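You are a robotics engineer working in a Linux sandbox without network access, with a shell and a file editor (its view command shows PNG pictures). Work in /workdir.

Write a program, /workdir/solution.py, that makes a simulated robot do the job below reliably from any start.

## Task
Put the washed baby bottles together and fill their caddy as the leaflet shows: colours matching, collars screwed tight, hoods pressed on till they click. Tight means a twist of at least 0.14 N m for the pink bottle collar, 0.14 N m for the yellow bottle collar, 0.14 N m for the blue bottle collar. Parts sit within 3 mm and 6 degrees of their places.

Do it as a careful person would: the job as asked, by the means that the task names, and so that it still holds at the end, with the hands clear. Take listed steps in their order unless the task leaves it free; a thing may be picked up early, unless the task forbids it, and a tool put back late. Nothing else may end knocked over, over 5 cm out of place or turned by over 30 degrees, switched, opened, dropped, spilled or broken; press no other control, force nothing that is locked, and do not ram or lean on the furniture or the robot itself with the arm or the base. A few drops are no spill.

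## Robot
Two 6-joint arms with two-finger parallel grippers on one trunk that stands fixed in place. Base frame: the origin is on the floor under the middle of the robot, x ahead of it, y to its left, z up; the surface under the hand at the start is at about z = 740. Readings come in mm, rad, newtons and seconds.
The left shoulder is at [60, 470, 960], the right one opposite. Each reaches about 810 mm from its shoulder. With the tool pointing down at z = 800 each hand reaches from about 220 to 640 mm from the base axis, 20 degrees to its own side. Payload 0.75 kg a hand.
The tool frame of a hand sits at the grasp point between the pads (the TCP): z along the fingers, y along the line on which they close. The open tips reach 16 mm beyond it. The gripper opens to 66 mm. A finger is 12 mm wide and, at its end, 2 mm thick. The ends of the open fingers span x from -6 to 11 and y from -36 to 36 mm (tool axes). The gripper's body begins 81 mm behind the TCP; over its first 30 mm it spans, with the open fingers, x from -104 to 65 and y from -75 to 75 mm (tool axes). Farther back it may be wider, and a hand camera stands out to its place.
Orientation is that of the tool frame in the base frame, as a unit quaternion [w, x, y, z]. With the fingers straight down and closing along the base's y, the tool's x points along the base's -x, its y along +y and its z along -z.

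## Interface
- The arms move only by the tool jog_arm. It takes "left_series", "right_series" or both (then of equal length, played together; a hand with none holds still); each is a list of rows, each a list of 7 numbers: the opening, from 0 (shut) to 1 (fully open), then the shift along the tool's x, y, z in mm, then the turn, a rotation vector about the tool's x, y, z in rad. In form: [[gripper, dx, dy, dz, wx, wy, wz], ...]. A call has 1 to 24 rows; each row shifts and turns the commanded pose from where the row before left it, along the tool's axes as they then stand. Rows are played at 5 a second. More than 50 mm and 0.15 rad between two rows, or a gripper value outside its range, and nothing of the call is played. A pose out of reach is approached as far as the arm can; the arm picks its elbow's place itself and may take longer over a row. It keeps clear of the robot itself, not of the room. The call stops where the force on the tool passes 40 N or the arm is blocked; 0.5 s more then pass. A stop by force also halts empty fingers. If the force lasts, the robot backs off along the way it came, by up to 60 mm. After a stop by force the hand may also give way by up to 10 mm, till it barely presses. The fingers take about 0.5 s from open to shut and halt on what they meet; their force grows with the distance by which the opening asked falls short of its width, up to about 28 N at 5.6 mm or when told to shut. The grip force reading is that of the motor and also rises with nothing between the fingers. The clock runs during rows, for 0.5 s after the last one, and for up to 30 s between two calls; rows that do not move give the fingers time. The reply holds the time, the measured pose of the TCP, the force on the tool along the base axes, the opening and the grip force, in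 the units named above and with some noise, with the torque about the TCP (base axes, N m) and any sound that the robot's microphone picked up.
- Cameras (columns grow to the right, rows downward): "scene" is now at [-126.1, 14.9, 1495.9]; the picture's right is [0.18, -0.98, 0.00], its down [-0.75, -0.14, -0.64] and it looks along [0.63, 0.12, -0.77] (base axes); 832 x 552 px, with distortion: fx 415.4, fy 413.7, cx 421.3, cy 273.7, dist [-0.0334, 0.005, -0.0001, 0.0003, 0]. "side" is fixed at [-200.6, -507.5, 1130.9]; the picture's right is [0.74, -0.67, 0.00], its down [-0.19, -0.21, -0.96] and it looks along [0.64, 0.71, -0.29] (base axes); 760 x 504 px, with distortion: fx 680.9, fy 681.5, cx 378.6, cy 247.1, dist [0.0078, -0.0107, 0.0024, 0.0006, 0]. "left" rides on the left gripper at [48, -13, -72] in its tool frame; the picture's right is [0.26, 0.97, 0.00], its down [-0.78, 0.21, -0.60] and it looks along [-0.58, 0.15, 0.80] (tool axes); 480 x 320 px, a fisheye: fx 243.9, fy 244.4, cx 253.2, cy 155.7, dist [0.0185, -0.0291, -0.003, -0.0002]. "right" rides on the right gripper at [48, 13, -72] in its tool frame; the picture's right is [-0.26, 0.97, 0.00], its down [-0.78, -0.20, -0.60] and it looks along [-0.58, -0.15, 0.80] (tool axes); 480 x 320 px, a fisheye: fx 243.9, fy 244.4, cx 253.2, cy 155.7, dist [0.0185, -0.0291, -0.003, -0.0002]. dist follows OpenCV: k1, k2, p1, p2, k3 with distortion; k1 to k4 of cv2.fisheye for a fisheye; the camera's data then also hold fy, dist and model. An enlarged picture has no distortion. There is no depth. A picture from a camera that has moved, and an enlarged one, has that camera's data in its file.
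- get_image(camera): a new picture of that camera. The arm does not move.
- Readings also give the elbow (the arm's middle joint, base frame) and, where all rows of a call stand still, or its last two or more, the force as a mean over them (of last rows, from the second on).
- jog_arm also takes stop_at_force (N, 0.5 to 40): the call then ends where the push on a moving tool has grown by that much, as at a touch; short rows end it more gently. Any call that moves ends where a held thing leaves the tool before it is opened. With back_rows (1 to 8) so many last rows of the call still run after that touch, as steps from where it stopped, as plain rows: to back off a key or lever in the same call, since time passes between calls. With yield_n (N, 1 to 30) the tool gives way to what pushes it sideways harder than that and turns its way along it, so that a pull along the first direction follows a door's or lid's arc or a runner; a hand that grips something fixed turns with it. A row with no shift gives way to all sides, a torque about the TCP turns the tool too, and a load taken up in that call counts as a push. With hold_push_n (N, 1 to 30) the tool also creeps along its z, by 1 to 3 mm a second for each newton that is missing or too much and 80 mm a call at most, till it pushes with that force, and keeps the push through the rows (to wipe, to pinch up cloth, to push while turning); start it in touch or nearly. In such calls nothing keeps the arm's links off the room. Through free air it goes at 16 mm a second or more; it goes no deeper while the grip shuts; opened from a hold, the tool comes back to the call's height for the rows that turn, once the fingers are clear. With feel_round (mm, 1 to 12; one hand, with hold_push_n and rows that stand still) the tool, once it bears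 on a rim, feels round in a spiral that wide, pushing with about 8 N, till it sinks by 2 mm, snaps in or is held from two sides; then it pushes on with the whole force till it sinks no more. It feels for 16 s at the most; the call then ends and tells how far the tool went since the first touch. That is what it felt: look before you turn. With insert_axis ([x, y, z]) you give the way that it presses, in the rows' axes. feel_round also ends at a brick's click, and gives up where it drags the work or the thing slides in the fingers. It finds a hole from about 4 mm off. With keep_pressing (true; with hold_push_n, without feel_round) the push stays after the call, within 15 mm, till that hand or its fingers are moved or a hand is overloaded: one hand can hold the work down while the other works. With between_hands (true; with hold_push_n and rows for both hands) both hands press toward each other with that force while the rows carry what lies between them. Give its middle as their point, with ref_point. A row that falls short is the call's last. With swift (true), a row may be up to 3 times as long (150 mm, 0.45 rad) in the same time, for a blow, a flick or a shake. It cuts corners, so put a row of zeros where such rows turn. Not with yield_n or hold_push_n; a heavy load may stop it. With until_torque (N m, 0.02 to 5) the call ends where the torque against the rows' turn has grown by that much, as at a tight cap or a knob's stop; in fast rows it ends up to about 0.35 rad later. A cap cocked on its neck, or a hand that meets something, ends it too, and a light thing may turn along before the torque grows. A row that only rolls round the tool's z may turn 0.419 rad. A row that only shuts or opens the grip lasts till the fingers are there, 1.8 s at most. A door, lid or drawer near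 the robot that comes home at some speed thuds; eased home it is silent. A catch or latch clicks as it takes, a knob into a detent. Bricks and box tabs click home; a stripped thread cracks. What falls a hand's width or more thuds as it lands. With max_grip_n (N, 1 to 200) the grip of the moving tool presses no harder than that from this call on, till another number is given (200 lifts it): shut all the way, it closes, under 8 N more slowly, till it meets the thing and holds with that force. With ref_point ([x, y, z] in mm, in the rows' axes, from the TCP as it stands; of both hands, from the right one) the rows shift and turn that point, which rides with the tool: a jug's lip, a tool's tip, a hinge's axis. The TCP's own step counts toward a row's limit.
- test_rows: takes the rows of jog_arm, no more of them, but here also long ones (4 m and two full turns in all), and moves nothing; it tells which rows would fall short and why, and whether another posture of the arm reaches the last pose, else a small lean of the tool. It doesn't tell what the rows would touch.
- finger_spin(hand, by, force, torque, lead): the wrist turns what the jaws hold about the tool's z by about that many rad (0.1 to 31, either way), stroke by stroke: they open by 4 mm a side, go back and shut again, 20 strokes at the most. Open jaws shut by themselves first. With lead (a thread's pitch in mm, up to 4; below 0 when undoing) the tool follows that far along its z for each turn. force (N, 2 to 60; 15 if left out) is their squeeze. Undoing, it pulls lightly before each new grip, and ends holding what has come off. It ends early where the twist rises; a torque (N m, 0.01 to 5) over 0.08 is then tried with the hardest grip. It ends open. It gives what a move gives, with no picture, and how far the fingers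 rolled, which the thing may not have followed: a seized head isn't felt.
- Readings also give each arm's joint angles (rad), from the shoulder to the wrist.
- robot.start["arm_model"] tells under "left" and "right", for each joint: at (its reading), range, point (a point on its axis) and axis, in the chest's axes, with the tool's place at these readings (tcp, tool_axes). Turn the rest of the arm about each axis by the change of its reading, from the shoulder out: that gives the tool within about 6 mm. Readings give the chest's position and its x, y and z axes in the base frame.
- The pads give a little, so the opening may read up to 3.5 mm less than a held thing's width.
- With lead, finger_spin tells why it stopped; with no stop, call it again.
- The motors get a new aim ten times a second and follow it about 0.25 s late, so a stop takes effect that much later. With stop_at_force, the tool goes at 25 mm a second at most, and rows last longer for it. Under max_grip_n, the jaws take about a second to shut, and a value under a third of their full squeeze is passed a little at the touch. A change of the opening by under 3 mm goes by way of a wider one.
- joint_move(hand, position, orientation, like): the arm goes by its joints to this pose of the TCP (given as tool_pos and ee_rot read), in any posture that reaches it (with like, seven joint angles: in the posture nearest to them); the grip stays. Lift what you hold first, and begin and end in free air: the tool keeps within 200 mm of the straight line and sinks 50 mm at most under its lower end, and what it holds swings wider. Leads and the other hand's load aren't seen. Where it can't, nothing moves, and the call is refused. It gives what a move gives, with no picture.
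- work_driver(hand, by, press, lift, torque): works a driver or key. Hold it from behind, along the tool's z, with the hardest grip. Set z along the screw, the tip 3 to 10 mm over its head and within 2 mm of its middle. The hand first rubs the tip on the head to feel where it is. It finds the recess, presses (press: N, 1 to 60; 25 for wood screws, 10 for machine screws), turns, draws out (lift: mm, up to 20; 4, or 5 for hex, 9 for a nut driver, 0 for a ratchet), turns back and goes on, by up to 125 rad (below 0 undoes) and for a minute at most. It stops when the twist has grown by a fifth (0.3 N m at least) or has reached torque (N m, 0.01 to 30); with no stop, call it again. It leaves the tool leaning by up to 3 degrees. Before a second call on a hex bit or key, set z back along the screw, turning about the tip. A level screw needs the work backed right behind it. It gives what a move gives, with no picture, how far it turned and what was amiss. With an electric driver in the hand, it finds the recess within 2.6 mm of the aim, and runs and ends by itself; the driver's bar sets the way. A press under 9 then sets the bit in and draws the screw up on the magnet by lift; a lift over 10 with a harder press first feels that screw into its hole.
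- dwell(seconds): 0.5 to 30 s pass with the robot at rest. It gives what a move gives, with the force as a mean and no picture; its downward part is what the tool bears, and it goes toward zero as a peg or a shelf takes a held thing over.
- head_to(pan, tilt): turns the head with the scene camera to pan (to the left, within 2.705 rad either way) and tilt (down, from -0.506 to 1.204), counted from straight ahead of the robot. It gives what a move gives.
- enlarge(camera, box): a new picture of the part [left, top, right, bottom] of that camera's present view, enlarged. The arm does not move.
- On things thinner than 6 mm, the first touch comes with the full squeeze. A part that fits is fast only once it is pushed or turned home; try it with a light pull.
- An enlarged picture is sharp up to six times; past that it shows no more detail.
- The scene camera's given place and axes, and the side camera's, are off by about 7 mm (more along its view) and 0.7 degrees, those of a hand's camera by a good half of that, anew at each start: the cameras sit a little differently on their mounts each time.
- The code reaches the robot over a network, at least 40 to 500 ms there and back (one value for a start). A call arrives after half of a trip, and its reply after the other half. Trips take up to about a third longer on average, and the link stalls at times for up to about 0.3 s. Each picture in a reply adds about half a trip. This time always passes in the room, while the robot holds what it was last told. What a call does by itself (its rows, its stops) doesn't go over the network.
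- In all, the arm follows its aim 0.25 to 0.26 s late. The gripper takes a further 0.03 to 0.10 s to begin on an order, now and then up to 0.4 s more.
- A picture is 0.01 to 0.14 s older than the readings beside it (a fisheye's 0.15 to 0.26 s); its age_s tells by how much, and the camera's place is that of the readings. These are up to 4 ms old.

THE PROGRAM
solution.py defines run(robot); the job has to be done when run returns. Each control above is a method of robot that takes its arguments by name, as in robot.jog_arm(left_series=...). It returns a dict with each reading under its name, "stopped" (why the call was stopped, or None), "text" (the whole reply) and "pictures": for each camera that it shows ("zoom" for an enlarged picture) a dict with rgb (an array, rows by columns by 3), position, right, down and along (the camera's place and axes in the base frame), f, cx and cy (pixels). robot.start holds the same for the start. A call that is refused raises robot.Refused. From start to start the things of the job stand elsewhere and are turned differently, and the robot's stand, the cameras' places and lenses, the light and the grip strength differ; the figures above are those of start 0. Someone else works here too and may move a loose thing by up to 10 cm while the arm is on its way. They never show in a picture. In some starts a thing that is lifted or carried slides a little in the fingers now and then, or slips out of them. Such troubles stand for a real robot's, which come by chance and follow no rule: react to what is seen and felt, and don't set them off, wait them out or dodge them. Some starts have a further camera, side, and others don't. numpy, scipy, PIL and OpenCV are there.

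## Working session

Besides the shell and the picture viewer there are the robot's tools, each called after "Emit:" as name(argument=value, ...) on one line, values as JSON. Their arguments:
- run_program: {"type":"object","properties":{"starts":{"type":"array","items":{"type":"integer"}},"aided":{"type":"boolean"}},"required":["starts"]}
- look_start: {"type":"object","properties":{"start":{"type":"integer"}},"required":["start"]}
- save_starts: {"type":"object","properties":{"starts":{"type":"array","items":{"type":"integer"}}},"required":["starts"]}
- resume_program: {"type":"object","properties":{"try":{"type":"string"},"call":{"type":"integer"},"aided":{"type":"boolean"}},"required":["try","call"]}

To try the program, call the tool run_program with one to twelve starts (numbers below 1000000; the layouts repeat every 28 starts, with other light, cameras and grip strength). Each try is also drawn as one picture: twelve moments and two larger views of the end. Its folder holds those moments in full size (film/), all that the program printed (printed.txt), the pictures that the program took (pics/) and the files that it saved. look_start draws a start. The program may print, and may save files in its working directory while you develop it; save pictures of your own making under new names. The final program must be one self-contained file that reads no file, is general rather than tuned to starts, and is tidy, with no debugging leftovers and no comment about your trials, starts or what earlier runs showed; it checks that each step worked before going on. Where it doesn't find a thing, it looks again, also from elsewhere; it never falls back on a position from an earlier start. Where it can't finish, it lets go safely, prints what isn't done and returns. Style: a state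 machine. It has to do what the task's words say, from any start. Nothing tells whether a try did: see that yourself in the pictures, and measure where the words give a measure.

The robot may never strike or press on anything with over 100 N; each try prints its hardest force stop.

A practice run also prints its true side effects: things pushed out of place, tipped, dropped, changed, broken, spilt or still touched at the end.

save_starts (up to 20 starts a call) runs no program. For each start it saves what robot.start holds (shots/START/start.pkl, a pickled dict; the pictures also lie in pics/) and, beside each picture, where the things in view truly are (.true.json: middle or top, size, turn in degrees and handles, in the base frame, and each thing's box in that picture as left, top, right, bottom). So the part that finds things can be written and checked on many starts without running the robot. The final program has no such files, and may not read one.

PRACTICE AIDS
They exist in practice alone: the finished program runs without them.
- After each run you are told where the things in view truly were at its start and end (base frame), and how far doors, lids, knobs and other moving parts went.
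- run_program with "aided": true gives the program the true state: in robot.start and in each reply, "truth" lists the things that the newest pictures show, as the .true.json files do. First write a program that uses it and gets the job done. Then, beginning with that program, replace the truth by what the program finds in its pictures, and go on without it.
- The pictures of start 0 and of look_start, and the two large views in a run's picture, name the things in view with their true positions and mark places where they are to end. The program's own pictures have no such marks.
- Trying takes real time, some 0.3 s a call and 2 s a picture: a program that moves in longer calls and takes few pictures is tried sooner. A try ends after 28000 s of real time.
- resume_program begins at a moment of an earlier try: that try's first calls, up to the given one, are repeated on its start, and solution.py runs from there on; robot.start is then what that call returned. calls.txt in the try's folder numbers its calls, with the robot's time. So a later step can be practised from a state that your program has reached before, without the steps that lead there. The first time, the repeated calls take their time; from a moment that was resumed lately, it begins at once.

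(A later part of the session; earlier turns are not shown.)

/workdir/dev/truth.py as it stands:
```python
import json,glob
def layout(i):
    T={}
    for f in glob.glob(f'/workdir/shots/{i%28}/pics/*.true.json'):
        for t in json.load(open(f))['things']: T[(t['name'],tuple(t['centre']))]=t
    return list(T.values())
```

```bash
cd /workdir; cat src/b_vision.py
```

```text
from a_geom import *


# ---------------------------------------------------------------- estimation

class Belief:
    """One joint Gaussian over all unknowns: errors of arms and cameras, and the places of things."""

    def __init__(self):
        self.mean, self.covariance = np.zeros(0), np.zeros((0, 0))

    def add(self, spread):
        slots = len(self.mean) + np.arange(len(spread))
        self.mean = np.r_[self.mean, np.zeros(len(spread))]
        self.covariance = np.pad(self.covariance, (0, len(spread)))
        self.loosen(slots, spread)
        return slots

    def loosen(self, slots, spread):
        self.covariance[slots, slots] += np.square(spread)

    def fade(self, slots, keep, spread):
        """Keep only a share of what is known about some unknowns; the rest is drawn anew."""
        self.mean[slots] *= keep
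        self.covariance[slots] *= keep
        self.covariance[:, slots] *= keep
        self.loosen(slots, np.sqrt(1 - keep ** 2) * spread)

    def save(self):
        return self.mean.copy(), self.covariance.copy()

    def restore(self, saved):
        self.mean, self.covariance = saved[0].copy(), saved[1].copy()

    def correct(self, prior, rows, gaps, weights, width):
        """Start from a saved prior and close the gaps, with little heed to those well beyond `width`."""
        mean, covariance = prior
        used = np.flatnonzero(np.abs(rows).max(0) > 1e-7)
        J, P = rows[:, used], covariance[:, used]
        gaps = gaps + J @ (self.mean - mean)[used]
        for share in (1.0, 0.6, 0.4, 0.3, 0.3):
            rest = gaps - J @ (self.mean - mean)[used]
            weight = weights / (1 + (rest / (share * width)) ** 2) ** 2
            A = J.T @ (weight[:, None] * J)
            gain = P @ np.linalg.inv(np.eye(len(used)) + A @ P[used])
            self.mean = mean + gain @ (J.T @ (weight * gaps))
        covariance = covariance - gain @ A @ P.T
        self.covariance = (covariance + covariance.T) / 2
        return gaps - J @ (self.mean - mean)[used]


def spreads(shift, tilt):
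    """Six spreads from those of a shift in mm and of a turn in degrees."""
    return np.r_[np.broadcast_to(shift, 3), np.radians(np.broadcast_to(tilt, 3))]


class Frame:
    """A pose that rides on a parent frame; if it has slots in a belief, it is off by those six unknowns."""

    def __init__(self, rest, parent=None, belief=None, slots=None):
        self.rest, self.parent, self.belief, self.slots = rest, parent, belief, slots

    @property
    def local(self):
        return self.rest if self.belief is None else self.rest.nudged(self.belief.mean[self.slots])

    @property
    def pose(self):
        return self.local if self.parent is None else self.parent.pose @ self.local

    def twists(self, belief):
        """How the frame moves with each unknown: velocity at the base origin, and turn."""
        twists = np.zeros((6, len(belief.mean))) if self.parent is None else self.parent.twists(belief)
        if self.belief is belief:
            axes = np.eye(3) if self.parent is None else self.parent.pose.R
            twists[:3, self.slots] += np.hstack([axes, np.cross(self.pose.p, axes.T).T])
            twists[3:, self.slots[3:]] += axes
        return twists


# ------------------------------------------------------------------ pictures

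# Hue in degrees, its half width, and the least chroma of each paint in a balanced picture.
PAINTS = {'pink': (-2, 38, 0.12), 'orange': (68, 30, 0.33), 'yellow': (76, 30, 0.36),
          'green': (178, 32, 0.24), 'blue': (232, 34, 0.17)}
TABLE_COLOUR = np.array([0.9, 1.0, 0.86])


def ramp(value, low, high):
    return np.clip((value - low) / (high - low), 0, 1)


def paint_share(rgb, paint):
    """How much each colour looks like a paint, from 0 to 1."""
    top = np.maximum(rgb.max(-1), 1)
    u = (rgb[..., 0] - rgb[..., 1]) / top
    v = ((rgb[..., 0] + rgb[..., 1]) / 2 - rgb[..., 2]) / top
    chroma = np.hypot(u, v)
    if paint == 'black':
        return ramp(top, 115, 80) * ramp(chroma * top, 30, 18)
    if paint == 'white':
        return ramp(top, 90, 150) * ramp(np.hypot(u - 0.01, v), 0.13, 0.06)
    hue, width, least = PAINTS[paint]
    off = np.abs((np.degrees(np.arctan2(v, u)) - hue + 180) % 360 - 180)
    return ramp(off, width * 1.3, width * 0.8) * ramp(chroma, least * 0.6, least * 1.2) * ramp(top, 30, 55)


def table_gains(rgb):
    """Channel gains that give the table, the greenest large area, its usual colour."""
    px = rgb[::3, ::3].reshape(-1, 3).astype(float)
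    px = px[(px.max(1) > 70) & (px.max(1) < 245)]
    green = 1 - (0.7 * px[:, 0] + 0.3 * px[:, 2]) / np.maximum(px[:, 1], 1)
    table = px[(green > 0.045) & (green < 0.25) & (px[:, 2] < 1.04 * px[:, 1])]
    if len(table) < 0.05 * rgb.size / 27:
        return None
    return TABLE_COLOUR / np.median(table / table[:, 1:2], axis=0)


def given_pose(picture):
    axes = np.column_stack([picture['right'], picture['down'], picture['along']])
    return Pose(Rotation.from_matrix(axes).as_matrix(), picture['position'])


class View:
    """A picture with its lens and the pose of its camera."""

    def __init__(self, picture, frame, gains=1.0):
        self.rgb = picture['rgb'].astype(np.float32) * np.float32(gains)
        self.size = np.array(self.rgb.shape[1::-1])
        self.frame = frame
        self.focal = np.array([picture['f'], picture.get('fy', picture['f'])])
        self.centre = np.array([picture['cx'], picture['cy']])
        self.model = picture.get('model')
        self.dist = np.array(picture.get('dist', np.zeros(5)), float)
        self.blockers = []
        self.shares = {}

    @property
    def eye(self):
        return self.frame.pose.p

    def project(self, points):
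        q = self.frame.pose.inv()(np.atleast_2d(points))
        k = self.dist
        if self.model == 'fisheye':
            r = np.maximum(np.hypot(q[:, 0], q[:, 1]), 1e-9)
            a = np.minimum(np.arctan2(r, q[:, 2]), 1.45)
            xy = q[:, :2] * (a * np.polyval([k[3], k[2], k[1], k[0], 1], a * a) / r)[:, None]
        else:
            x, y = np.clip(q[:, :2] / np.maximum(q[:, 2:], 1e-3), -3, 3).T
            r2 = x * x + y * y
            g = np.polyval([k[4], k[1], k[0], 1], r2)
            xy = np.column_stack([x * g + 2 * k[2] * x * y + k[3] * (r2 + 2 * x * x),
                                  y * g + 2 * k[3] * x * y + k[2] * (r2 + 2 * y * y)])
        return xy * self.focal + self.centre

    def rays(self, pixels):
        xy = ((np.atleast_2d(pixels) - self.centre) / self.focal).reshape(-1, 1, 2)
        undo = cv2.fisheye.undistortPoints if self.model == 'fisheye' else cv2.undistortPoints
        xy = undo(xy, np.eye(3), self.dist).reshape(-1, 2)
        return unit(np.column_stack([xy, np.ones(len(xy))])) @ self.frame.pose.R.T

    def on_level(self, pixels, z):
        d = self.rays(pixels)
        return self.eye + d * ((z - self.eye[2]) / np.minimum(d[:, 2], -1e-3))[:, None]

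    def shows(self, pixels, margin=3):
        inside = ((pixels >= margin) & (pixels <= self.size - 1 - margin)).all(1)
        if self.model == 'fisheye':
            inside &= np.linalg.norm(pixels - self.centre, axis=1) < 0.97 * self.focal[0]
        return inside

    def scale_at(self, point):
        """Pixels per mm."""
        return self.focal[0] / max(norm(point - self.eye), 1)

    def share(self, paint):
        if paint not in self.shares:
            self.shares[paint] = paint_share(cv2.GaussianBlur(self.rgb, (0, 0), 0.7), paint).astype(np.float32)
        return self.shares[paint]


def sample(image, pixels):
    return cv2.remap(image, pixels[..., 0].astype(np.float32), pixels[..., 1].astype(np.float32),
                     cv2.INTER_LINEAR, borderMode=cv2.BORDER_REPLICATE)


# -------------------------------------------------------------------- shapes

class Shape:
    """A solid of revolution about z. The profile (radius, height) runs with the material on its left."""

    def __init__(self, profile, white=(), unseen=()):
        self.profile = np.array(profile, float)
        self.edges = np.diff(self.profile, axis=0)
        self.normals = unit(np.column_stack([self.edges[:, 1], -self.edges[:, 0]]))
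        self.white = np.isin(np.arange(len(self.edges)), white)
        self.unseen = np.isin(np.arange(len(self.edges)), unseen)
        self.radius, self.height = self.profile.max(0)
        self.centre, self.bound = Z * self.height / 2, np.hypot(self.radius, self.height / 2)

    def blocks(self, start, direction, far=1e5):
        """Which rays meet the solid between their start and the distance `far`."""
        r0, z0 = self.profile[:-1].T
        dz = np.where(np.abs(self.edges[:, 1]) < 1e-3, 1e-3, self.edges[:, 1])
        slope = self.edges[:, 0] / dz
        a0, a1 = r0 + slope * (start[:, 2:] - z0), slope * direction[:, 2:]
        A = (direction[:, :2] ** 2).sum(1)[:, None] - a1 ** 2
        B = (start[:, :2] * direction[:, :2]).sum(1)[:, None] - a0 * a1
        disc = B * B - A * ((start[:, :2] ** 2).sum(1)[:, None] - a0 ** 2)
        hit = np.zeros(len(start), bool)
        for sign in (-1, 1):
            t = (sign * np.sqrt(np.maximum(disc, 0)) - B) / np.where(np.abs(A) < 1e-12, 1e-12, A)
            s = (start[:, 2:] + t * direction[:, 2:] - z0) / dz
            hit |= ((disc > 0) & (t > 0) & (t < np.reshape(far, (-1, 1))) & (s >= 0) & (s <= 1)).any(1)
        return hit

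    def contour(self, eye, step):
        """Visible edge points: places, tangents, outward directions, is-outline, is-white."""
        rho, facing = np.hypot(*eye[:2]), np.arctan2(eye[1], eye[0])
        parts = []

        def add(rz, phi, along, out, rim, white):
            def spin(v):
                v = np.broadcast_to(v, (len(phi), 2))
                return np.column_stack([v[:, 0] * np.cos(phi), v[:, 0] * np.sin(phi), v[:, 1]])
            tangent = np.column_stack([-np.sin(phi), np.cos(phi), 0 * phi]) if along is None else spin(along)
            parts.append((spin(rz), tangent, spin(unit(out)), np.broadcast_to(rim, len(phi)),
                          np.broadcast_to(white, len(phi))))

        for k, (corner, edge, n) in enumerate(zip(self.profile, self.edges, self.normals)):
            c = (n @ corner - n[1] * eye[2]) / max(n[0] * rho, 1e-9)
            if n[0] > 0.05 and abs(c) < 1 and not self.unseen[k]:
                count = max(1, int(norm(edge) / step))
                s = np.tile((np.arange(count) + 0.5) / count, 2)
                phi = facing + np.repeat([-1, 1], count) * np.arccos(c)
                add(corner + s[:, None] * edge, phi, unit(edge), n, True, self.white[k])
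            if k == 0 or (self.unseen[k] and self.unseen[k - 1]):
                continue
            phi = np.linspace(0, 2 * np.pi, max(8, int(2 * np.pi * corner[0] / step)), endpoint=False)
            toward = np.column_stack([rho * np.cos(phi - facing) - corner[0], 0 * phi + eye[2] - corner[1]])
            before, after = toward @ self.normals[k - 1] > 0, toward @ n > 0
            rim = before != after
            add(corner, phi[rim], None, n + self.normals[k - 1], True,
                np.where(after[rim], self.white[k], self.white[k - 1]))
            if self.white[k] != self.white[k - 1]:
                out = unit(edge) if self.white[k] else -unit(self.edges[k - 1])
                add(corner + 0.1 * n, phi[before & after], None, out + 0.5 * n, True, False)
            elif n @ self.normals[k - 1] < 0.8:
                add(corner, phi[before & after], None, n + self.normals[k - 1], False, self.white[k])
        point, tangent, out, rim, white = (np.concatenate(column) for column in zip(*parts))
        start = point + 0.1 * out
        direction = unit(eye - start)
        seen = ~self.blocks(start, direction)
        outline = rim & (~self.blocks(point + 0.4 * out, -direction) | (self.white.any() & ~white))
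        return point[seen], tangent[seen], out[seen], outline[seen], white[seen]


class Wedge:
    """A convex solid given by its corners, with some edges that show against the background."""

    def __init__(self, corners, edges=()):
        self.corners = np.array(corners, float)
        self.planes = ConvexHull(self.corners).equations
        self.edges = edges
        self.centre = self.corners.mean(0)
        self.radius = self.bound = np.linalg.norm(self.corners - self.centre, axis=1).max()

    def blocks(self, start, direction, far=1e5):
        gap = -(start @ self.planes[:, :3].T + self.planes[:, 3])
        rate = direction @ self.planes[:, :3].T
        t = gap / np.where(np.abs(rate) < 1e-9, 1e-9, rate)
        enter, leave = np.where(rate < 0, t, 0).max(1), np.where(rate >= 0, t, np.inf).min(1)
        return np.maximum(enter, 0) < np.minimum(leave, far)

    def contour(self, eye, step):
        point, tangent = [], []
        for a, b, share in self.edges:
            edge = self.corners[b] - self.corners[a]
            s = np.arange(0.6, norm(edge) * share - 0.6, step)
            point.append(self.corners[a] + s[:, None] * unit(edge))
            tangent.append(np.tile(unit(edge), (len(s), 1)))
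        point, tangent = np.concatenate(point), np.concatenate(tangent)
        out = unit(np.cross(tangent, point - eye))
        out *= np.sign(((point - self.corners.mean(0)) * out).sum(1))[:, None]
        return point, tangent, out, np.ones(len(point), bool), np.zeros(len(point), bool)


class Body:
    """A painted shape that rides on a frame."""

    def __init__(self, shape, paint, frame):
        self.shape, self.paint, self.frame = shape, paint, frame
        self.support = self.visible = 0

    @property
    def pose(self):
        return self.frame.pose

    @property
    def middle(self):
        return self.pose(self.shape.centre)

    @property
    def match(self):
        """Share of the visible outline that was found in the pictures."""
        return self.support / max(self.visible, 8)

    def distance(self, points):
        """How far points are from the cylinder round the body."""
        local = self.pose.inv()(points)
        out = np.hypot(local[:, 0], local[:, 1]) - self.shape.radius
        over = np.maximum(local[:, 2] - self.shape.height, -local[:, 2])
        return np.hypot(np.maximum(out, 0), np.maximum(over, 0)) + np.minimum(np.maximum(out, over), 0)

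    def hides(self, points, eye):
        back = self.pose.inv()
        start = back(points)
        way = back(eye) - start
        hidden = np.linalg.norm(np.cross(self.shape.centre - start, unit(way)), axis=1) < self.shape.bound
        if hidden.any():
            start, way = start[hidden], way[hidden]
            hidden[hidden] = self.shape.blocks(start, unit(way), np.linalg.norm(way, axis=1))
        return hidden


# ------------------------------------------------------------------- fitting

def visible_contour(view, body, others, spacing=3.0):
    """Edge points of a body that nothing known hides, with their pixels and outward normals."""
    pose, eye = body.pose, view.eye
    step = max(spacing / view.scale_at(body.middle), 0.5)
    point, tangent, out, outline, white = body.shape.contour(pose.inv()(eye), step)
    point, tangent, out = pose(point), tangent @ pose.R.T, out @ pose.R.T
    pixel = view.project(point)
    keep = view.shows(pixel)
    for other in (*others, *view.blockers):
        if other is not body and keep.any():
            keep[keep] = ~other.hides(point[keep] + 0.3 * out[keep], eye)
    point, tangent, out, pixel = point[keep], tangent[keep], out[keep], pixel[keep]
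    along = unit(view.project(point + 0.1 * tangent) - pixel)
    normal = np.column_stack([along[:, 1], -along[:, 0]])
    normal *= np.where(((view.project(point + 0.1 * out) - pixel) * normal).sum(1) < 0, -1, 1)[:, None]
    return point, pixel, normal, outline[keep], white[keep]


def find_edges(view, body, pixel, normal, outline, white, reach):
    """Distance along each normal to the likeliest edge, and the trust in it."""
    pad = 7
    s = np.arange(-2 * reach - pad, 2 * reach + pad + 1) / 2
    line = pixel[:, None] + s[None, :, None] * normal[:, None]
    side = np.column_stack([-normal[:, 1], normal[:, 0]])[:, None]
    rgb = sum(sample(view.rgb, line + k * side) for k in (-1.2, 0, 1.2)) / 3
    n = len(s) - 2 * pad

    def beside(values, sign):
        return sum(values[:, pad + sign * k:pad + sign * k + n] for k in (3, 5, 7)) / 3

    def fitness_for(paint):
        share = paint_share(rgb, paint)
        inner, outer = beside(share, -1), beside(share, 1)
        return np.where(outline[:, None], 0.25 * inner + 0.75 * np.maximum(inner - outer, 0),
                        0.4 * np.maximum(inner, outer))

    slope = np.linalg.norm(rgb[:, pad + 2:pad + 2 + n] - rgb[:, pad - 2:pad - 2 + n], axis=2)
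    fitness = fitness_for(body.paint)
    if isinstance(body.shape, Shape) and body.shape.white.any():
        pale = fitness_for('white')
        fitness = np.where(white[:, None], np.maximum(pale, 0.1), np.maximum(fitness, 0.6 * pale))
    score = slope * fitness
    s, rows = s[pad:-pad], np.arange(len(pixel))
    peak = np.pad((slope[:, 1:-1] >= slope[:, :-2]) & (slope[:, 1:-1] >= slope[:, 2:]), ((0, 0), (1, 1)))
    best = np.clip((np.sqrt(score) * peak * np.exp(-0.5 * (s / reach) ** 2)).argmax(1), 1, n - 2)
    a, b, c = slope[rows, best - 1], slope[rows, best], slope[rows, best + 1]
    distance = s[best] + 0.5 * np.clip(0.5 * (a - c) / np.minimum(a - 2 * b + c, -1e-6), -1, 1)
    return distance, ramp(score[rows, best], 1.5, 14) * peak[rows, best]


def best_shift(view, bodies, reach, scenery=()):
    """The shift in the picture that best lays the bodies' outlines on their paints, and its merit."""
    stride = max(1, round(reach / 30))
    total, count = 0, 0
    offsets = np.arange(-reach, reach + 1, stride)
    for body in bodies:
        _, pixel, normal, outline, white = visible_contour(view, body, [*bodies, *scenery], 5)
        use = outline & ~white
        depth = np.clip(0.1 * body.shape.radius * view.scale_at(body.middle), 2, 5)
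        share = np.pad(view.share(body.paint), reach + 8)
        for centre, way in zip(pixel[use], normal[use]):
            for sign, worth in ((1, 1.0), (-1, -0.8)):
                u, v = np.round(centre - sign * depth * way).astype(int) + 8
                total = total + worth * share[v:v + 2 * reach + 1:stride, u:u + 2 * reach + 1:stride]
        count += use.sum()
    if count < 6:
        return np.zeros(2), 0.0
    merit = total / count
    far = (offsets ** 2 + offsets[:, None] ** 2) / reach ** 2
    v, u = np.unravel_index((merit - 0.12 * far).argmax(), merit.shape)
    return np.array([offsets[u], offsets[v]], float), float(merit[v, u])


def pixel_rows(belief, view, body, points, normals):
    """How far points of a body move along normals in the picture with each unknown."""
    pixel = view.project(points)
    pull = np.column_stack([((view.project(points + 0.01 * e) - pixel) * normals).sum(1) * 100 for e in (X, Y, Z)])
    return np.hstack([pull, np.cross(points, pull)]) @ (body.frame.twists(belief) - view.frame.twists(belief))


def align(belief, view, bodies, scenery=()):
    """Bring the bodies roughly onto their paints, first all together, then each by itself."""
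    prior = belief.save()
    bodies = [b for b in bodies if view.shows(view.project(b.middle), -10)[0]]
    for together in (True, False):
        rows = [pixel_rows(belief, view, b, np.tile(b.middle, (2, 1)), np.eye(2)) for b in bodies]
        doubt = np.array([np.sqrt(np.linalg.eigvalsh(J @ belief.covariance @ J.T)[-1]) for J in rows])
        if not bodies or (np.median(doubt) < 8 if together else doubt.max() < 2):
            continue
        if together:
            shift, merit = best_shift(view, bodies, int(min(3 * np.median(doubt), 70)), scenery)
            found = [(np.mean(rows, axis=0), shift, merit)] if merit > 0.1 else []
        else:
            found = [(J, *best_shift(view, [b], int(np.clip(3 * d + 3, 6, 70)), [*bodies, *scenery]))
                     for b, J, d in zip(bodies, rows, doubt)]
            found = [f for f in found if f[2] > 0.3]
        if found:
            rows, shifts, merits = zip(*found)
            belief.correct(prior, np.vstack(rows), np.concatenate(shifts), np.repeat(merits, 2) / 4,
                           500 if together else max(4 * doubt.max(), 20))
    return prior


def fit(belief, views, bodies, reaches=(6, 4, 3, 2, 2), scenery=(), prior=None):
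    """Correct the belief till the bodies' edges lie on those in the pictures."""
    prior = prior or belief.save()
    for reach in reaches:
        found = []
        for view in views:
            for index, body in enumerate(bodies):
                contour = visible_contour(view, body, [*bodies, *scenery])
                use = contour[3] | (reach <= 3)
                if not use.any():
                    continue
                point, pixel, normal, outline, white = (v[use] for v in contour)
                gap, trust = find_edges(view, body, pixel, normal, outline, white, reach)
                weight = trust * min(1, 60 / max(trust.sum(), 1)) / (1 + reach / 4) ** 2
                found.append((pixel_rows(belief, view, body, point, normal), gap, weight,
                              np.where(outline, index, -1), trust > 0.15))
        if not found:
            break
        rows, gap, weight, owner, trusted = (np.concatenate(v) for v in zip(*found))
        close = trusted & (np.abs(belief.correct(prior, rows, gap, weight, reach)) < 1.2)
        for index, body in enumerate(bodies):
            body.visible, body.support = int((owner == index).sum()), int((close & (owner == index)).sum())
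```

```bash
cd /workdir; cat src/e_world.py src/f_moves.py dev/util.py solution.py
```

```text
from d_arm import *


# ------------------------------------------------------------ finding things

KINDS_BY_PAINT = {'pink': ('bottle', 'cup', 'collar', 'hood'), 'blue': ('bottle', 'cup', 'collar', 'hood'),
                  'yellow': ('bottle', 'cup', 'collar', 'hood', 'teat'), 'green': ('brush', 'tube')}
PAINTED_MIDDLE = {'bottle': 45, 'brush': 45, 'teat': 12}


def standing(kind, xy):
    """The pose in which a part of this kind is laid out."""
    if kind == 'bottle':
        return Pose(UPSIDE_DOWN, [*xy[:2], TABLE + PLATE + SHAPES[kind].height])
    return Pose(None, [*xy[:2], TABLE + (PLATE if kind in ('brush', 'cup', 'tube') else 0)])


def covered(view, body, grow=1.15):
    """The pixels that a body covers, as a mask."""
    mask = np.zeros(view.rgb.shape[:2], np.uint8)
    phi = np.linspace(0, 2 * np.pi, 16, endpoint=False)
    rings = [body.pose(np.column_stack([grow * r * np.cos(phi), grow * r * np.sin(phi), z + 0 * phi]))
             for r, z in body.shape.profile]
    for pair in zip(rings, rings[1:]):
        pixels = np.clip(view.project(np.vstack(pair)), -5000, 5000)
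        cv2.fillConvexPoly(mask, cv2.convexHull(np.round(pixels).astype(np.int32)), 1)
    return mask


def try_body(view, kind, paint, pose, scenery, reach_mm):
    """Fit a part that rests about at this pose, with the camera held fixed; the fitted body, or None."""
    body = Body(SHAPES[kind], paint, Frame(pose))
    if kind == 'brush':
        scenery = [*scenery, Body(SHAPES['socket'], 'white', Frame(Pose(), body.frame))]
    middle, scale = body.middle, view.scale_at(body.middle)
    shift, merit = best_shift(view, [body], int(np.clip(reach_mm * scale, 5, 150)), scenery)
    if merit < 0.2:
        return None
    belief = Belief()
    body.frame.rest = pose.shifted(view.on_level(view.project(middle) + shift, middle[2])[0] - middle)
    body.frame.belief, body.frame.slots = belief, belief.add(spreads((8, 8, 0.3), 0))
    fit(belief, [view], [body], (int(np.clip(4 * scale, 4, 10)), 4, 3, 2), scenery)
    return body if body.support * 3 / scale > 2 * body.shape.radius else None


def detect(view, wanted, known):
    """Parts that stand as laid out in a picture, besides the known bodies: a list of (kind, body)."""
    found = []
    for colour, kinds in KINDS_BY_PAINT.items():
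        paints = {kind: 'orange' if kind == 'teat' else colour for kind in kinds}
        kinds = [kind for kind in kinds if (kind, paints[kind]) in wanted]
        if not kinds:
            continue
        mask = (np.max([view.share(paint) for paint in set(paints.values())], axis=0) > 0.5).astype(np.uint8)
        mask = cv2.morphologyEx(mask, cv2.MORPH_CLOSE, np.ones((3, 3), np.uint8))
        for body in known:
            mask &= 1 - covered(view, body)
        for _ in range(40):
            depth = cv2.distanceTransform(mask, cv2.DIST_L2, 3)
            v, u = np.unravel_index(depth.argmax(), depth.shape)
            spot = view.on_level([[u, v]], TABLE + 25)[0]
            scale = view.scale_at(spot)
            if depth[v, u] < max(2.5 * scale, 1.5):
                break
            cv2.circle(mask, (int(u), int(v)), int(depth[v, u] + 6 * scale), 0, -1)
            trials = []
            for kind in kinds if within_reach(spot) else ():
                level = standing(kind, spot)([0, 0, PAINTED_MIDDLE.get(kind, SHAPES[kind].height / 2)])[2]
                pose = standing(kind, view.on_level([[u, v]], level)[0])
                body = try_body(view, kind, paints[kind], pose, known, max(1.2 * SHAPES[kind].radius, 18))
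                if body and body.match > 0.45:
                    trials.append((kind, body))
            if trials:
                found.append(max(trials, key=lambda trial: merit_of(trial[1])))
                mask &= 1 - covered(view, found[-1][1])
    return found


def merit_of(body):
    return body.match * body.support ** 0.25


def within_reach(spot):
    return spot[0] > 200 and min(norm((spot - shoulder)[:2]) for shoulder in SHOULDER.values()) < 780


# ------------------------------------------------------------ what is known

class Part(Body):
    """A part of the set. Its place is 'lost', 'board', 'table', 'hand' or 'caddy'."""

    def __init__(self, kind, paint, belief):
        super().__init__(SHAPES[kind], paint, Frame(Pose(), None, belief, belief.add(np.zeros(6))))
        self.kind, self.place = kind, 'lost'
        self.points = shape_points(self.shape)

    def __str__(self):
        return self.kind if self.kind in ('teat', 'brush') else f'{self.paint} {self.kind}'

    def put(self, place, pose, spread, parent=None):
        """From now on the part is about at this pose, and rides with the parent frame."""
        self.place, self.frame.parent = place, parent
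        self.frame.rest = pose if parent is None else parent.pose.inv() @ pose
        self.frame.belief.fade(self.frame.slots, 0.0, spread)

    def loosen(self, shift, tilt=0.0):
        self.frame.belief.loosen(self.frame.slots, spreads(shift, tilt))


class World:
    """The parts, and the looking that keeps their places and the arms' errors up to date."""

    def __init__(self, link):
        self.link, self.belief = link, link.belief
        names = [(kind, colour) for kind in ('cup', 'bottle', 'collar', 'hood') for colour in COLOURS]
        names += [('teat', 'orange')] * len(COLOURS) + [('tube', 'green'), ('brush', 'green')]
        self.parts = [Part(kind, paint, self.belief) for kind, paint in names]
        self.fixtures = []
        self.head = self.belief.add(spreads((5, 5, 9), 0.6))
        self.casts = {camera: [] for camera in ('scene', *link.arms)}
        self.overview = None

    def all(self, kind, paint=None):
        return [p for p in self.parts if p.kind == kind and paint in (None, p.paint)]

    def part(self, kind, paint=None):
        return self.all(kind, paint)[0]

    @property
    def located(self):
        return [p for p in self.parts if p.place != 'lost']

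    @property
    def lost(self):
        return [p for p in self.parts if p.place == 'lost']

    # -- pictures

    def view(self, camera, box=None):
        picture = self.link.picture(camera, box)
        cast = table_gains(picture['rgb'])
        if cast is not None:
            self.casts[camera].append(cast)
        gains = np.median(self.casts[camera], axis=0) if self.casts[camera] else 1.0
        arm = self.link.arms.get(camera)
        view = View(picture, arm.camera if arm else Frame(Pose(), Frame(given_pose(picture)), self.belief, self.head), gains)
        view.blockers = [finger for other in self.link.arms.values() for finger in other.fingers()]
        return view

    def turn_head(self, toward):
        way = toward - given_pose(self.link.robot.start['pictures']['scene']).p
        self.link.call('head_to', pan=float(np.arctan2(way[1], way[0])), tilt=float(np.arctan2(-way[2], norm(way[:2]))))
        self.belief.fade(self.head, 0.97, spreads((5, 5, 9), 0.6))
        self.overview = self.view('scene')

    def close_up(self, low, high):
        """An enlarged scene picture of a box in the room."""
        pixels = self.overview.project(box_points(low, high, 1000))
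        middle, half = (pixels.min(0) + pixels.max(0)) / 2, np.ptp(pixels, axis=0) / 2
        size = self.overview.size
        half = size * np.clip((half / size).max(), 1 / 12, 1 / 2)
        middle = np.clip(middle, half, size - half)
        return self.view('scene', [*(middle - half), *(middle + half)])

    def calibrate_camera(self, arm):
        """Find how a hand camera sits on its mount from the open fingers."""
        view = self.view(arm.side)
        view.blockers = []
        blades = arm.fingers()[:2]
        fit(self.belief, [view], blades, (25, 18, 12, 8, 5, 3, 2, 2))
        return min(blade.match for blade in blades) > 0.5

    def observe(self, view):
        """Correct the belief by a picture; the parts that are not where they should be."""
        for part in self.located:
            part.loosen((0.05, 0.05, 0))
            part.visible = part.support = 0
        bodies = [p for p in self.located if view.shows(view.project(p.middle), -40)[0]]
        scenery = [*self.fixtures, *self.located]
        prior = align(self.belief, view, bodies, scenery)
        fit(self.belief, [view], bodies, scenery=scenery, prior=prior)
        strays = [p for p in bodies if p.visible > 25 and p.match < 0.3]
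        if len(strays) > len([p for p in bodies if p.match > 0.5]):
            self.belief.restore(prior)
        return strays

    def clearance(self, points, ignore=()):
        """The least distance of points from the table and from what stands on it."""
        low, high = points.min(0), points.max(0)
        gaps = [low[2] - TABLE]
        for body in (*self.located, *self.fixtures):
            if body not in ignore and not isinstance(body.frame.parent, Arm):
                if norm(body.middle - np.clip(body.middle, low, high)) < body.shape.bound + 40:
                    gaps.append(body.distance(points).min())
        return min(gaps)

    def look(self, arm):
        return self.observe(self.view(arm.side))

    def search(self, views):
        """Find lost parts in pictures."""
        for _ in range(2):
            wanted = {(p.kind, p.paint) for p in self.lost}
            found = [f for view in views for f in detect(view, wanted, [*self.located, *self.fixtures])]
            for kind, body in sorted(found, key=lambda f: -merit_of(f[1])):
                free = all(norm((p.middle - body.middle)[:2]) > 0.8 * (p.shape.radius + body.shape.radius)
                           for p in self.located if p.place != 'hand')
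                for part in [p for p in self.lost if free and (p.kind, p.paint) == (kind, body.paint)][:1]:
                    place = {'bottle': 'board', 'brush': 'board', 'cup': 'caddy', 'tube': 'caddy'}.get(kind, 'table')
                    part.put(place, body.pose, spreads((30, 30, 0.3), 0))
                    if kind == 'brush' and not self.fixtures:
                        self.fixtures.append(Body(SHAPES['socket'], 'white', Frame(Pose(), part.frame)))
            if not (found and self.lost):
                break
        fit(self.belief, views, self.located, (3, 2, 2), self.fixtures)

    def survey(self):
        """Look over the table with the scene camera for whatever is lost."""
        views = [self.close_up((250, y - 170, TABLE), (700, y + 170, TABLE + 60)) for y in (450, 170, -110)]
        self.search(views)
        return views
from e_world import *


# ----------------------------------------------------------- moving and gripping

# For each kind: how high above its foot the fingertips end, its width there, and the squeeze.
GRIPS = {'bottle': (64.0, 52.0, 200), 'teat': (8.0, 27.0, 14), 'collar': (3.5, 47.0, 200),
         'hood': (16.0, 44.0, 200), 'brush': (40.0, 13.0, 200)}
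FINGERTIP = 17.0


def grasp_of(part, yaw, lean=0.0):
    """The tool pose that takes a standing part."""
    upright = part.pose.z[2] > 0
    tips = GRIPS[part.kind][0] if upright else 26.0
    R = pointing(yaw, lean)
    return Pose(R, part.pose([0, 0, tips]) + Z * (FINGERTIP * np.cos(lean) + 6 * np.sin(lean)))


def opening_for(part):
    return min(GRIPS[part.kind][1] + 16, FULL_OPENING)


class Mover:
    """Safe travel, picking up and setting down."""

    def __init__(self, world):
        self.world, self.link = world, world.link

    def outside(self, arm, width=None):
        """Points on a hand and on what it holds, in tool axes."""
        points = hand_points(arm.width if width is None else width)
        return points if arm.held is None else np.vstack([points, arm.held.frame.local(arm.held.points)])

    def travel(self, arm, pose, q=None):
        """Go through free air, in an arc as high as need be."""
        q = arm.joints_for(pose) if q is None else q
        if joint_margin(q) < 0:
            raise Trouble(f'the {arm.side} hand cannot reach {np.round(pose.p)}')
        if not arm.aim_known:
            arm.swing_to(arm.q)
        start, points = arm.goal, self.outside(arm)
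        length = max(norm(arm.pose_at(start).p - pose.p) / 36, np.abs(q - start).max() / 0.1,
                     norm(arm.pose_at(start).offset_to(pose)[3:]) / 0.1)
        shares = eased(int(length) + 3)
        ends = min(self.world.clearance(arm.pose_at(end)(points)) for end in (start, q))
        for arc in (0, 0.06, 0.12, 0.2, 0.3, 0.42):
            joints = [start + s * (q - start) - arc * np.sin(np.pi * s) ** 0.7 * np.eye(6)[1] for s in shares[:-1]] + [q]
            if min(self.world.clearance(arm.pose_at(j)(points)) for j in joints) > min(ends - 3, 25):
                break
        arm.forget_play(np.exp(-length / 8))
        arm.bias = np.zeros(3)
        if not arm.follow(joints):
            raise Trouble(f'the {arm.side} arm was stopped on its way: {self.link.reply["stopped"]}')

    def park(self, arm):
        self.travel(arm, Pose(pointing(0), SHOULDER[arm.side] * [1, 0.93, 1] + [210, 0, 50]))

    def best_yaw(self, arm, poses_at, points, ignore=(), span=100):
        """The yaw, and its worth, at which a series of tool poses is within reach and has most room."""
        best = (-np.inf, None)
        natural = heading(poses_at(0.0)[0].p, arm.side)
        for off in np.radians(np.arange(-span, span + 1, 10)):
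            poses = poses_at(natural + off)
            if all(arm.reaches(pose) for pose in poses):
                room = min(self.world.clearance(pose(points), ignore) for pose in poses)
                best = max(best, (min(room, 12) - abs(off), natural + off))
        return best

    def sight(self, arm, part):
        """Look, and insist on seeing a part where it is thought to be."""
        if part.place == 'hand':
            part.loosen(0.5, 1.0)
        elif part.place != 'caddy':
            part.loosen((1.5, 1.5, 0))
        view = self.world.view(arm.side)
        self.world.observe(view)
        if part.match < 0.4:
            if part.place == 'table':
                part.place = 'lost'
                self.world.search([view])
            raise Trouble(f'the {part} is not where it was')

    def close_on(self, arm, part):
        _, width, squeeze = GRIPS[part.kind]
        arm.set_grip(0, rows=5, max_grip_n=squeeze)
        if not width - 9 < arm.width < width + 3:
            raise Trouble(f'the {arm.side} hand closed to {arm.width} mm on the {part}')
        pose = arm.pose.inv() @ part.pose
        middle = pose(part.shape.centre)
        part.put('hand', arm.pose @ pose.shifted(-Y * middle[1]), spreads((1.5, 0.5, 1.5), (1, 3, 1)), arm)
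        arm.held = part

    def let_go(self, arm, width):
        arm.set_grip(width, rows=4)
        arm.held = None

    def line_up(self, arm, target, back, part, tolerance=1.0):
        """Creep onto a pose and look, till it is met. `target` gives the pose from what is known by then."""
        for _ in range(4):
            point = (0, 0, 0) if arm.held is None else arm.held.frame.local.p
            arm.creep(target(), back, point)
            self.sight(arm, part)
            point = (0, 0, 0) if arm.held is None else arm.held.frame.local.p
            miss = target()(point) - arm.pose(point)
            print('     miss', miss.round(1), np.degrees(angle_between(target().z, arm.pose.z)).round(1))
            if norm(np.cross(miss, unit(back))) < tolerance and angle_between(target().z, arm.pose.z) < 0.03:
                return

    def pick(self, arm, part, yaw, lean=0.0):
        def grasp():
            return grasp_of(part, yaw, lean)

        arm.grip = opening_for(part) / FULL_OPENING
        self.travel(arm, grasp().advanced(-75))
        self.sight(arm, part)
        arm.line(grasp().advanced(-32))
        self.sight(arm, part)
        self.line_up(arm, grasp, -12 * grasp().z, part, 1.5)
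        self.close_on(arm, part)
        arm.line(arm.pose.shifted(Z * 70), 60)
        self.sight(arm, part)

    def holding_at(self, arm, place, yaw, lean=0.0):
        """The tool pose that has the held part stand upright with its foot at a place."""
        tool = Pose(pointing(yaw, lean))
        held = tool @ arm.held.frame.local
        return tool.turned(swing(held.z, Z), held.p).shifted(place - held.p)
import sys,pickle,json,os; sys.path[:0]=['/workdir/src','/workdir/dev']
from e_world import *
from PIL import Image
from truth import layout
np.set_printoptions(suppress=True, precision=2, linewidth=170)
def overlay(view,bodies,scenery=(),k=2,text=None):
    im=cv2.resize(np.clip(view.rgb,0,255).astype(np.uint8),None,fx=k,fy=k,interpolation=cv2.INTER_CUBIC)
    for b in bodies:
        if not view.shows(view.project(b.middle),-60)[0]: continue
        _,px,n,o,w=visible_contour(view,b,[*bodies,*scenery],4)
        for p,oo in zip((px+.5)*k-.5,o): cv2.circle(im,(int(round(p[0])),int(round(p[1]))),1,(255,0,0) if oo else (0,0,255),-1)
    if text: cv2.putText(im,text,(5,20),0,.6,(255,0,255),2)
    return im
def sheet(ims,nc,out='/workdir/tmp/a.png',w=None):
    if w: ims=[cv2.resize(i,(w,int(i.shape[0]*w/i.shape[1])),interpolation=cv2.INTER_AREA) for i in ims]
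    H=max(i.shape[0] for i in ims); W=max(i.shape[1] for i in ims)
    ims=[np.pad(i,((0,H-i.shape[0]),(0,W-i.shape[1]),(0,0))) for i in ims]
    while len(ims)%nc: ims.append(ims[0]*0)
    Image.fromarray(np.vstack([np.hstack(ims[i:i+nc]) for i in range(0,len(ims),nc)])).save(out)
def start_number():
    return int(os.getcwd().split('start')[-1].split('_')[0])
def true_name(p):
    return {'bottle':f'{p.paint} baby bottle','teat':'bottle teat','brush':'teat brush'}.get(p.kind,f'{p.paint} bottle {p.kind}')
def errors(world,start):
    T=layout(start); out=[]
    for p in world.parts:
        if p.place=='lost': out.append(f'{p}:LOST'); continue
        if p.kind in('cup','tube'): c=np.array([495,195+CADDY_PLACES[p.paint]])
        else:
            C=[np.array(t['centre'][:2]) for t in T if t['name']==true_name(p)]
            if not C: continue
            c=min(C,key=lambda c:norm(c-p.middle[:2]))
        d=p.middle[:2]-c; out.append(f'{p.paint[0]}{p.kind[:3]}({d[0]:.1f},{d[1]:.1f})')
    return ' '.join(out)
def spy(world):
    """Save an overlay of each observed picture."""
    os.makedirs('ov',exist_ok=True); plain=world.observe; count=[0]
    def observe(view,*a,**k):
        t0=time.process_time(); r=plain(view,*a,**k); count[0]+=1
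        txt=' '.join(f'{p.paint[0]}{p.kind[:3]}{p.match:.1f}' for p in world.located if p.visible>8)
        print(f'  look{count[0]} {time.process_time()-t0:.1f}s',txt)
        Image.fromarray(overlay(view,world.located,world.fixtures,2 if view.size[0]<600 else 1,str(count[0]))).save(f'ov/{count[0]:03d}.jpg',quality=88)
        return r
    world.observe=observe
from f_moves import *
D=np.radians
def dd(a,b): return a.offset_to(b)*[1,1,1,57.3,57.3,57.3]
class Tee:
    def __init__(s): s.f=open('log.txt','w')
    def write(s,t): s.f.write(t); s.f.flush()
    def flush(s): pass
def trace(link):
    plain=link.call; n=[0]
    def call(name,**a):
        r=plain(name,**a); n[0]+=1; link.count=n[0]
        if name in('get_image','enlarge'): return r
        side=a.get('hand') or ('left' if 'left_series' in a else 'right' if 'right_series' in a else None)
        extra={k:v for k,v in a.items() if k not in('left_series','right_series','hand','position','orientation','like')}
        txt=r['text']; import re
        rest=[l for l in txt.split('\n') if l.strip() and not re.match(r'\s*(t:|left_|right_|left joints|right joints|chest|head pan|truth)',l)]
        if side:
            arm=link.arms[side]
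            print(f"   #{n[0]} t{r['t']:.0f} {name[:5]} {side[0]} n{len(a.get(side+'_series',[]))} {extra or ''} p{arm.pose.p.round(1)} w{arm.width} g{arm.squeeze} F{arm.force} Mz{arm.moment[2]}",r['stopped'] or '',' | '.join(rest)[:400])
        return r
    link.call=call
def checkpoint(obj,link,world,name):
    c,o,r=link.__dict__.pop('call',None),world.__dict__.pop('observe',None),link.robot; link.robot=None
    pickle.dump((obj,link,world),open(name+'.pkl','wb')); link.robot=r; link.call=c; world.observe=o
    print('CHECKPOINT',name,link.count)
def restore(path,robot):
    obj,link,world=pickle.load(open(path,'rb')); link.robot=robot; trace(link); spy(world); return obj,link,world
def snap(world,part_or_p,name,half=90):
    p=np.array(part_or_p); v=world.close_up(p-half,p+half); Image.fromarray(np.clip(v.rgb,0,255).astype(np.uint8)).save(f'ov/{name}.jpg',quality=88); return v
def side(link,name,box=None):
    try: p=link.picture('side',box)
    except Trouble: return
    Image.fromarray(p['rgb']).save(f'ov/{name}.jpg',quality=88)
def tell(link,*names,box=(300,150,480,270),save=None):
    r=link.call('enlarge',camera='side',box=list(box))
    if save: Image.fromarray(r['pictures']['zoom']['rgb']).save(f'ov/{save}.jpg',quality=88)
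    T=r['truth']; T=T['things'] if isinstance(T,dict) else T
    print('TRUTH',[(t['name'],t['centre'],t['yaw'],t['tilt'],t['foot_top_z']) for t in T if any(n in t['name'] for n in names)])
import sys; sys.path[:0]=['/workdir/dev']
from util import *
def run(robot):
    sys.stdout=Tee()
    m,link,world=restore('/workdir/runs/011_start0/collar.pkl',robot); L,R=link.arms['left'],link.arms['right']
    c='yellow'; t=world.part('collar',c); b=world.part('bottle',c)
    names=('yellow baby','yellow bottle collar'); tell(link,*names)
    def at(q6,h):
        T=Pose(pointing(heading(b.pose.p,'left')),b.pose([0,0,h+19.5])); q=L.joints_for(T,L.q); q[5]=q6; return q
    def regrip(h):
        L.swing_to(L.q); L.set_grip(58,3); L.follow([at(q6,h+6) for q6 in np.linspace(L.q[5],-2.6,40)]); L.line(L.pose_at(at(-2.6,h)),14); L.set_grip(0,4); tell(link,*names)
    def stroke(n,push,**o):
        r=link.call('jog_arm',left_series=[[0,0,0,0,0,0,0.15]]*n,hold_push_n=push,**o); print('q6',L.q[5].round(2)); tell(link,*names); return r
    stroke(18,4); regrip(99); stroke(18,4); stroke(18,4); regrip(97)
    for k in range(6): stroke(3,4)
    for push in (10,20,28):
        link.call('jog_arm',left_series=[[0,0,0,0,0,0,0]]*10,hold_push_n=push); tell(link,*names)
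        stroke(3,push); stroke(2,push)
    tell(link,*names,save='a')
    regrip(96.5)
    link.call('jog_arm',left_series=[[0,0,0,0,0,0,0]]*14,hold_push_n=28)
    for tq in (0.05,0.08,0.11,0.14,0.17,0.2,0.25):
        link.call('jog_arm',left_series=[[0,0,0,0,0,0,-0.06]]*1,hold_push_n=28)
        stroke(5,28,until_torque=tq)
```

```bash
cd /workdir; cat runs/008_start0/solution.py; echo ------; cat runs/011_start0/solution.py; echo ------; cat runs/013_start0/solution.py; cat tmp/show.py tmp/grid.py
```

```text
import sys; sys.path[:0]=['/workdir/dev']
from util import *
def run(robot):
    sys.stdout=Tee()
    st=start_number(); link=Link(robot); world=World(link); spy(world); trace(link); L,R=link.arms['left'],link.arms['right']; m=Mover(world)
    m.park(R); m.park(L)
    world.turn_head(np.array([480,130,TABLE])); world.survey()
    for arm,P in((R,[(380,-120,930,40,0,0),(450,-100,900,40,25,0),(350,-40,900,50,0,-70)]),(L,[(420,230,930,0,0,0),(480,160,900,-20,10,70),(380,80,900,-50,20,0)])):
        for k,(x,y,z,yaw,lean,roll) in enumerate(P):
            m.travel(arm,Pose(pointing(D(yaw),D(lean),D(roll)),[x,y,z]))
            if k==0: world.calibrate_camera(arm)
            world.look(arm)
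        if arm is R: m.park(R)
    for colour in COLOURS:
        b=world.part('bottle',colour)
        _,yaw=m.best_yaw(L,lambda y:[grasp_of(b,y),grasp_of(b,y).shifted(Z*70)],hand_points(66),[b])
        m.travel(L,grasp_of(b,yaw).shifted(Z*70)); m.sight(L,b)
        L.line(grasp_of(b,yaw).shifted(Z*32)); m.sight(L,b)
        G=grasp_of(b,yaw); L.line(G,60); print('settle',L.settle(G,across=1),dd(L.pose,G))
        m.close_on(L,b); L.line(G.shifted(Z*70),50); world.look(L); print('inhand',b.frame.local.p,b.frame.local.z)
        M=np.array([330,30,905.])
        hold=b.pose([0,0,45]); TL=Pose(pointing(D(0)),M+L.pose.p-hold); m.travel(L,TL); world.look(L); print('inhand',b.frame.local.p,b.frame.local.z)
        def side_grasp(yaw):
            R0=pointing(yaw,np.pi/2,np.pi); return Pose(swing(Z,-b.pose.z)@R0,b.pose([0,0,45]))
        best=None
        for yaw in D(np.arange(60,121,10)):
            q=R.joints_for(side_grasp(yaw)); q2=q.copy(); q2[5]-=np.pi*np.sign(q[5]); mg=min(joint_margin(q),joint_margin(q2)); print(np.degrees(yaw),q,mg)
        yaw=D(90); m.travel(R,side_grasp(yaw).advanced(-90)); world.look(R); side(link,colour+'_a')
        R.line(side_grasp(yaw).advanced(-48)); world.look(R); G=side_grasp(yaw); R.line(G,60); print('settle',R.settle(G,across=1),dd(R.pose,G))
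        world.look(R); side(link,colour+'_b'); print('miss',dd(R.pose,side_grasp(yaw)))
        m.close_on(R,b); m.let_go(L,66); L.line(L.pose.shifted(Z*75)); 
        R.line(R.pose.advanced(-60)); q=R.goal.copy(); q[5]-=np.pi*np.sign(q[5]); m.travel(R,R.pose_at(q),q); R.line(R.pose.advanced(60))
        world.look(R); print('inhand',b.frame.local.p,b.frame.local.z,b.pose.z); world.look(L); side(link,colour+'_c')
        def top_grasp():
            return Pose(swing(Z,b.pose.z)@pointing(0),b.pose([0,0,64+17]))
        L.line(top_grasp().advanced(-48)); world.look(L); G=top_grasp(); L.line(G,60); print('settle',L.settle(G,across=1),dd(L.pose,G))
        side(link,colour+'_d'); m.close_on(L,b); m.let_go(R,66); R.line(R.pose.advanced(-90)); m.park(R)
        world.look(L); print('inhand',b.frame.local.p,b.frame.local.z)
        cup=world.part('cup',colour)
        def over(h):
            T=Pose(pointing(heading(cup.pose.p,'left')),L.pose.p); held=T@b.frame.local
            return T.turned(swing(held.z,Z),held.p).shifted(cup.pose.p+Z*h-held.p)
        m.travel(L,over(70)); world.look(L); L.line(over(38)); world.look(L); foot=b.frame.local.p
        print('settle',L.settle(over(38),foot),dd(L.pose,over(38)))
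        for h in (20,8,2,-2):
            L.line(over(h),25); print('at',h,b.pose.p-cup.pose.p)
        m.let_go(L,66); b.put('caddy',Pose(None,cup.pose.p),spreads((.7,.7,1),1)); L.line(L.pose.shifted(Z*70)); world.look(L); print('placed',b.pose.p-cup.pose.p,b.pose.z)
    checkpoint(m,link,world,'bottles')
------
import sys; sys.path[:0]=['/workdir/dev']
from util import *
def run(robot):
    sys.stdout=Tee()
    m,link,world=restore('/workdir/runs/008_start0/bottles.pkl',robot); L,R=link.arms['left'],link.arms['right']; L.bias=R.bias=np.zeros(3)
    for c in COLOURS:
        cup=world.part('cup',c); world.part('bottle',c).put('caddy',Pose(None,cup.pose.p),spreads((.4,.4,.1),.3),cup.frame)
    def fetch(t):
        for _ in range(3):
            try:
                if t.place=='lost': m.park(L); world.survey()
                _,yaw=m.best_yaw(L,lambda y:[grasp_of(t,y),grasp_of(t,y).advanced(-75)],hand_points(opening_for(t)),[t])
                m.pick(L,t,yaw); print('inhand',t.frame.local.p,t.frame.local.z); return
            except Trouble as e: print('TROUBLE',e,t.place); L.line(L.pose.shifted(Z*60))
    for c,t in zip(COLOURS,sorted(world.all('teat'),key=lambda t:-t.pose.p[1])):
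        b=world.part('bottle',c); fetch(t)
        yaw=heading(b.pose.p,'left'); over=lambda h: m.holding_at(L,b.pose([0,0,102+h]),yaw)
        m.travel(L,over(45)); m.sight(L,t); m.line_up(L,lambda: over(7),Z*12,t)
        L.line(over(-1),14); print('at',t.pose.p-b.pose.p)
        m.let_go(L,44); t.put('caddy',Pose(None,b.pose([0,0,102])),spreads((1,1,1),1.5),b.frame); L.line(L.pose.shifted(Z*45),60); world.look(L); print('placed',t.pose.p-b.pose.p,t.pose.z)
    side(link,'teats',[180,200,520,420])
    checkpoint(m,link,world,'teats')
    c='yellow'; t=world.part('collar',c); b=world.part('bottle',c); fetch(t)
    yaw=heading(b.pose.p,'left'); over=lambda h: m.holding_at(L,b.pose([0,0,h]),yaw)
    m.travel(L,over(160)); m.sight(L,t); m.line_up(L,lambda: over(116),Z*12,t)
    for h in (108,104,100,97,94):
        L.line(over(h),10); print('at',h,t.pose.p-b.pose.p)
    world.look(L); side(link,'collar0',[300,150,480,270])
    checkpoint(m,link,world,'collar')
    for k in range(5):
        link.call('jog_arm',left_series=[[0,0,0,0,0,0,0.15]]*3,hold_push_n=5); print('turn',t.pose.p-b.pose.p,L.q[5])
    world.look(L); side(link,'collar1',[300,150,480,270])
    for k in range(3):
        r=link.call('finger_spin',hand='left',by=6.28,force=25,torque=0.16,lead=3); print('spin',t.pose.p-b.pose.p,L.q[5]); side(link,f'collar{k+2}',[300,150,480,270])
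------
import sys; sys.path[:0]=['/workdir/dev']
from util import *
def run(robot):
    sys.stdout=Tee()
    m,link,world=restore('/workdir/runs/011_start0/collar.pkl',robot); L,R=link.arms['left'],link.arms['right']
    c='yellow'; t=world.part('collar',c); b=world.part('bottle',c)
    names=('yellow baby','yellow bottle collar'); tell(link,*names)
    def at(q6,h):
        T=Pose(pointing(heading(b.pose.p,'left')),b.pose([0,0,h+19.5])); q=L.joints_for(T,L.q); q[5]=q6; return q
    def regrip(h):
        L.swing_to(L.q); L.set_grip(58,3); L.follow([at(q6,h+6) for q6 in np.linspace(L.q[5],-2.6,40)]); L.line(L.pose_at(at(-2.6,h)),14); L.set_grip(0,4); tell(link,*names)
    def stroke(n,push,**o):
        r=link.call('jog_arm',left_series=[[0,0,0,0,0,0,0.15]]*n,hold_push_n=push,**o); print('q6',L.q[5].round(2)); tell(link,*names); return r
    stroke(18,4); regrip(99); stroke(18,4); stroke(18,4); regrip(97)
    for k in range(6): stroke(3,4)
    for push in (10,20,28):
        link.call('jog_arm',left_series=[[0,0,0,0,0,0,0]]*10,hold_push_n=push); tell(link,*names)
        stroke(3,push); stroke(2,push)
    tell(link,*names,save='a')
    regrip(96.5)
    link.call('jog_arm',left_series=[[0,0,0,0,0,0,0]]*14,hold_push_n=28)
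    for tq in (0.05,0.08,0.11,0.14,0.17,0.2,0.25):
        link.call('jog_arm',left_series=[[0,0,0,0,0,0,-0.06]]*1,hold_push_n=28)
        stroke(5,28,until_torque=tq)
import re,sys
for l in open(sys.argv[1]).read().split('\n'):
    if l.startswith('TRUTH'):
        T=eval(l[6:]); print('   ',[(t[0][7:11],t[2],t[3],t[4][0]) for t in T])
    elif '#' in l: print(re.sub(r"jog_a l|t\d+ |hold_push_n|until_torque|'",'',l)[:330],end='')
    elif l: print(' ',l,end='')
import sys, numpy as np
from PIL import Image, ImageDraw
# usage: grid.py out ncols width files...
out,nc,w=sys.argv[1],int(sys.argv[2]),int(sys.argv[3]); fs=sys.argv[4:]
ims=[Image.open(f).convert('RGB') for f in fs]
h=int(w*2/3)
nr=(len(ims)+nc-1)//nc
G=Image.new('RGB',(nc*w,nr*h))
for i,(im,f) in enumerate(zip(ims,fs)):
    s=min(w/im.size[0],h/im.size[1])
    im=im.resize((int(im.size[0]*s),int(im.size[1]*s)),Image.LANCZOS); ImageDraw.Draw(im).text((3,3),f.split('/')[-1][:-4],fill=(255,0,255))
    G.paste(im,((i%nc)*w,(i//nc)*h))
G.save(out)
```

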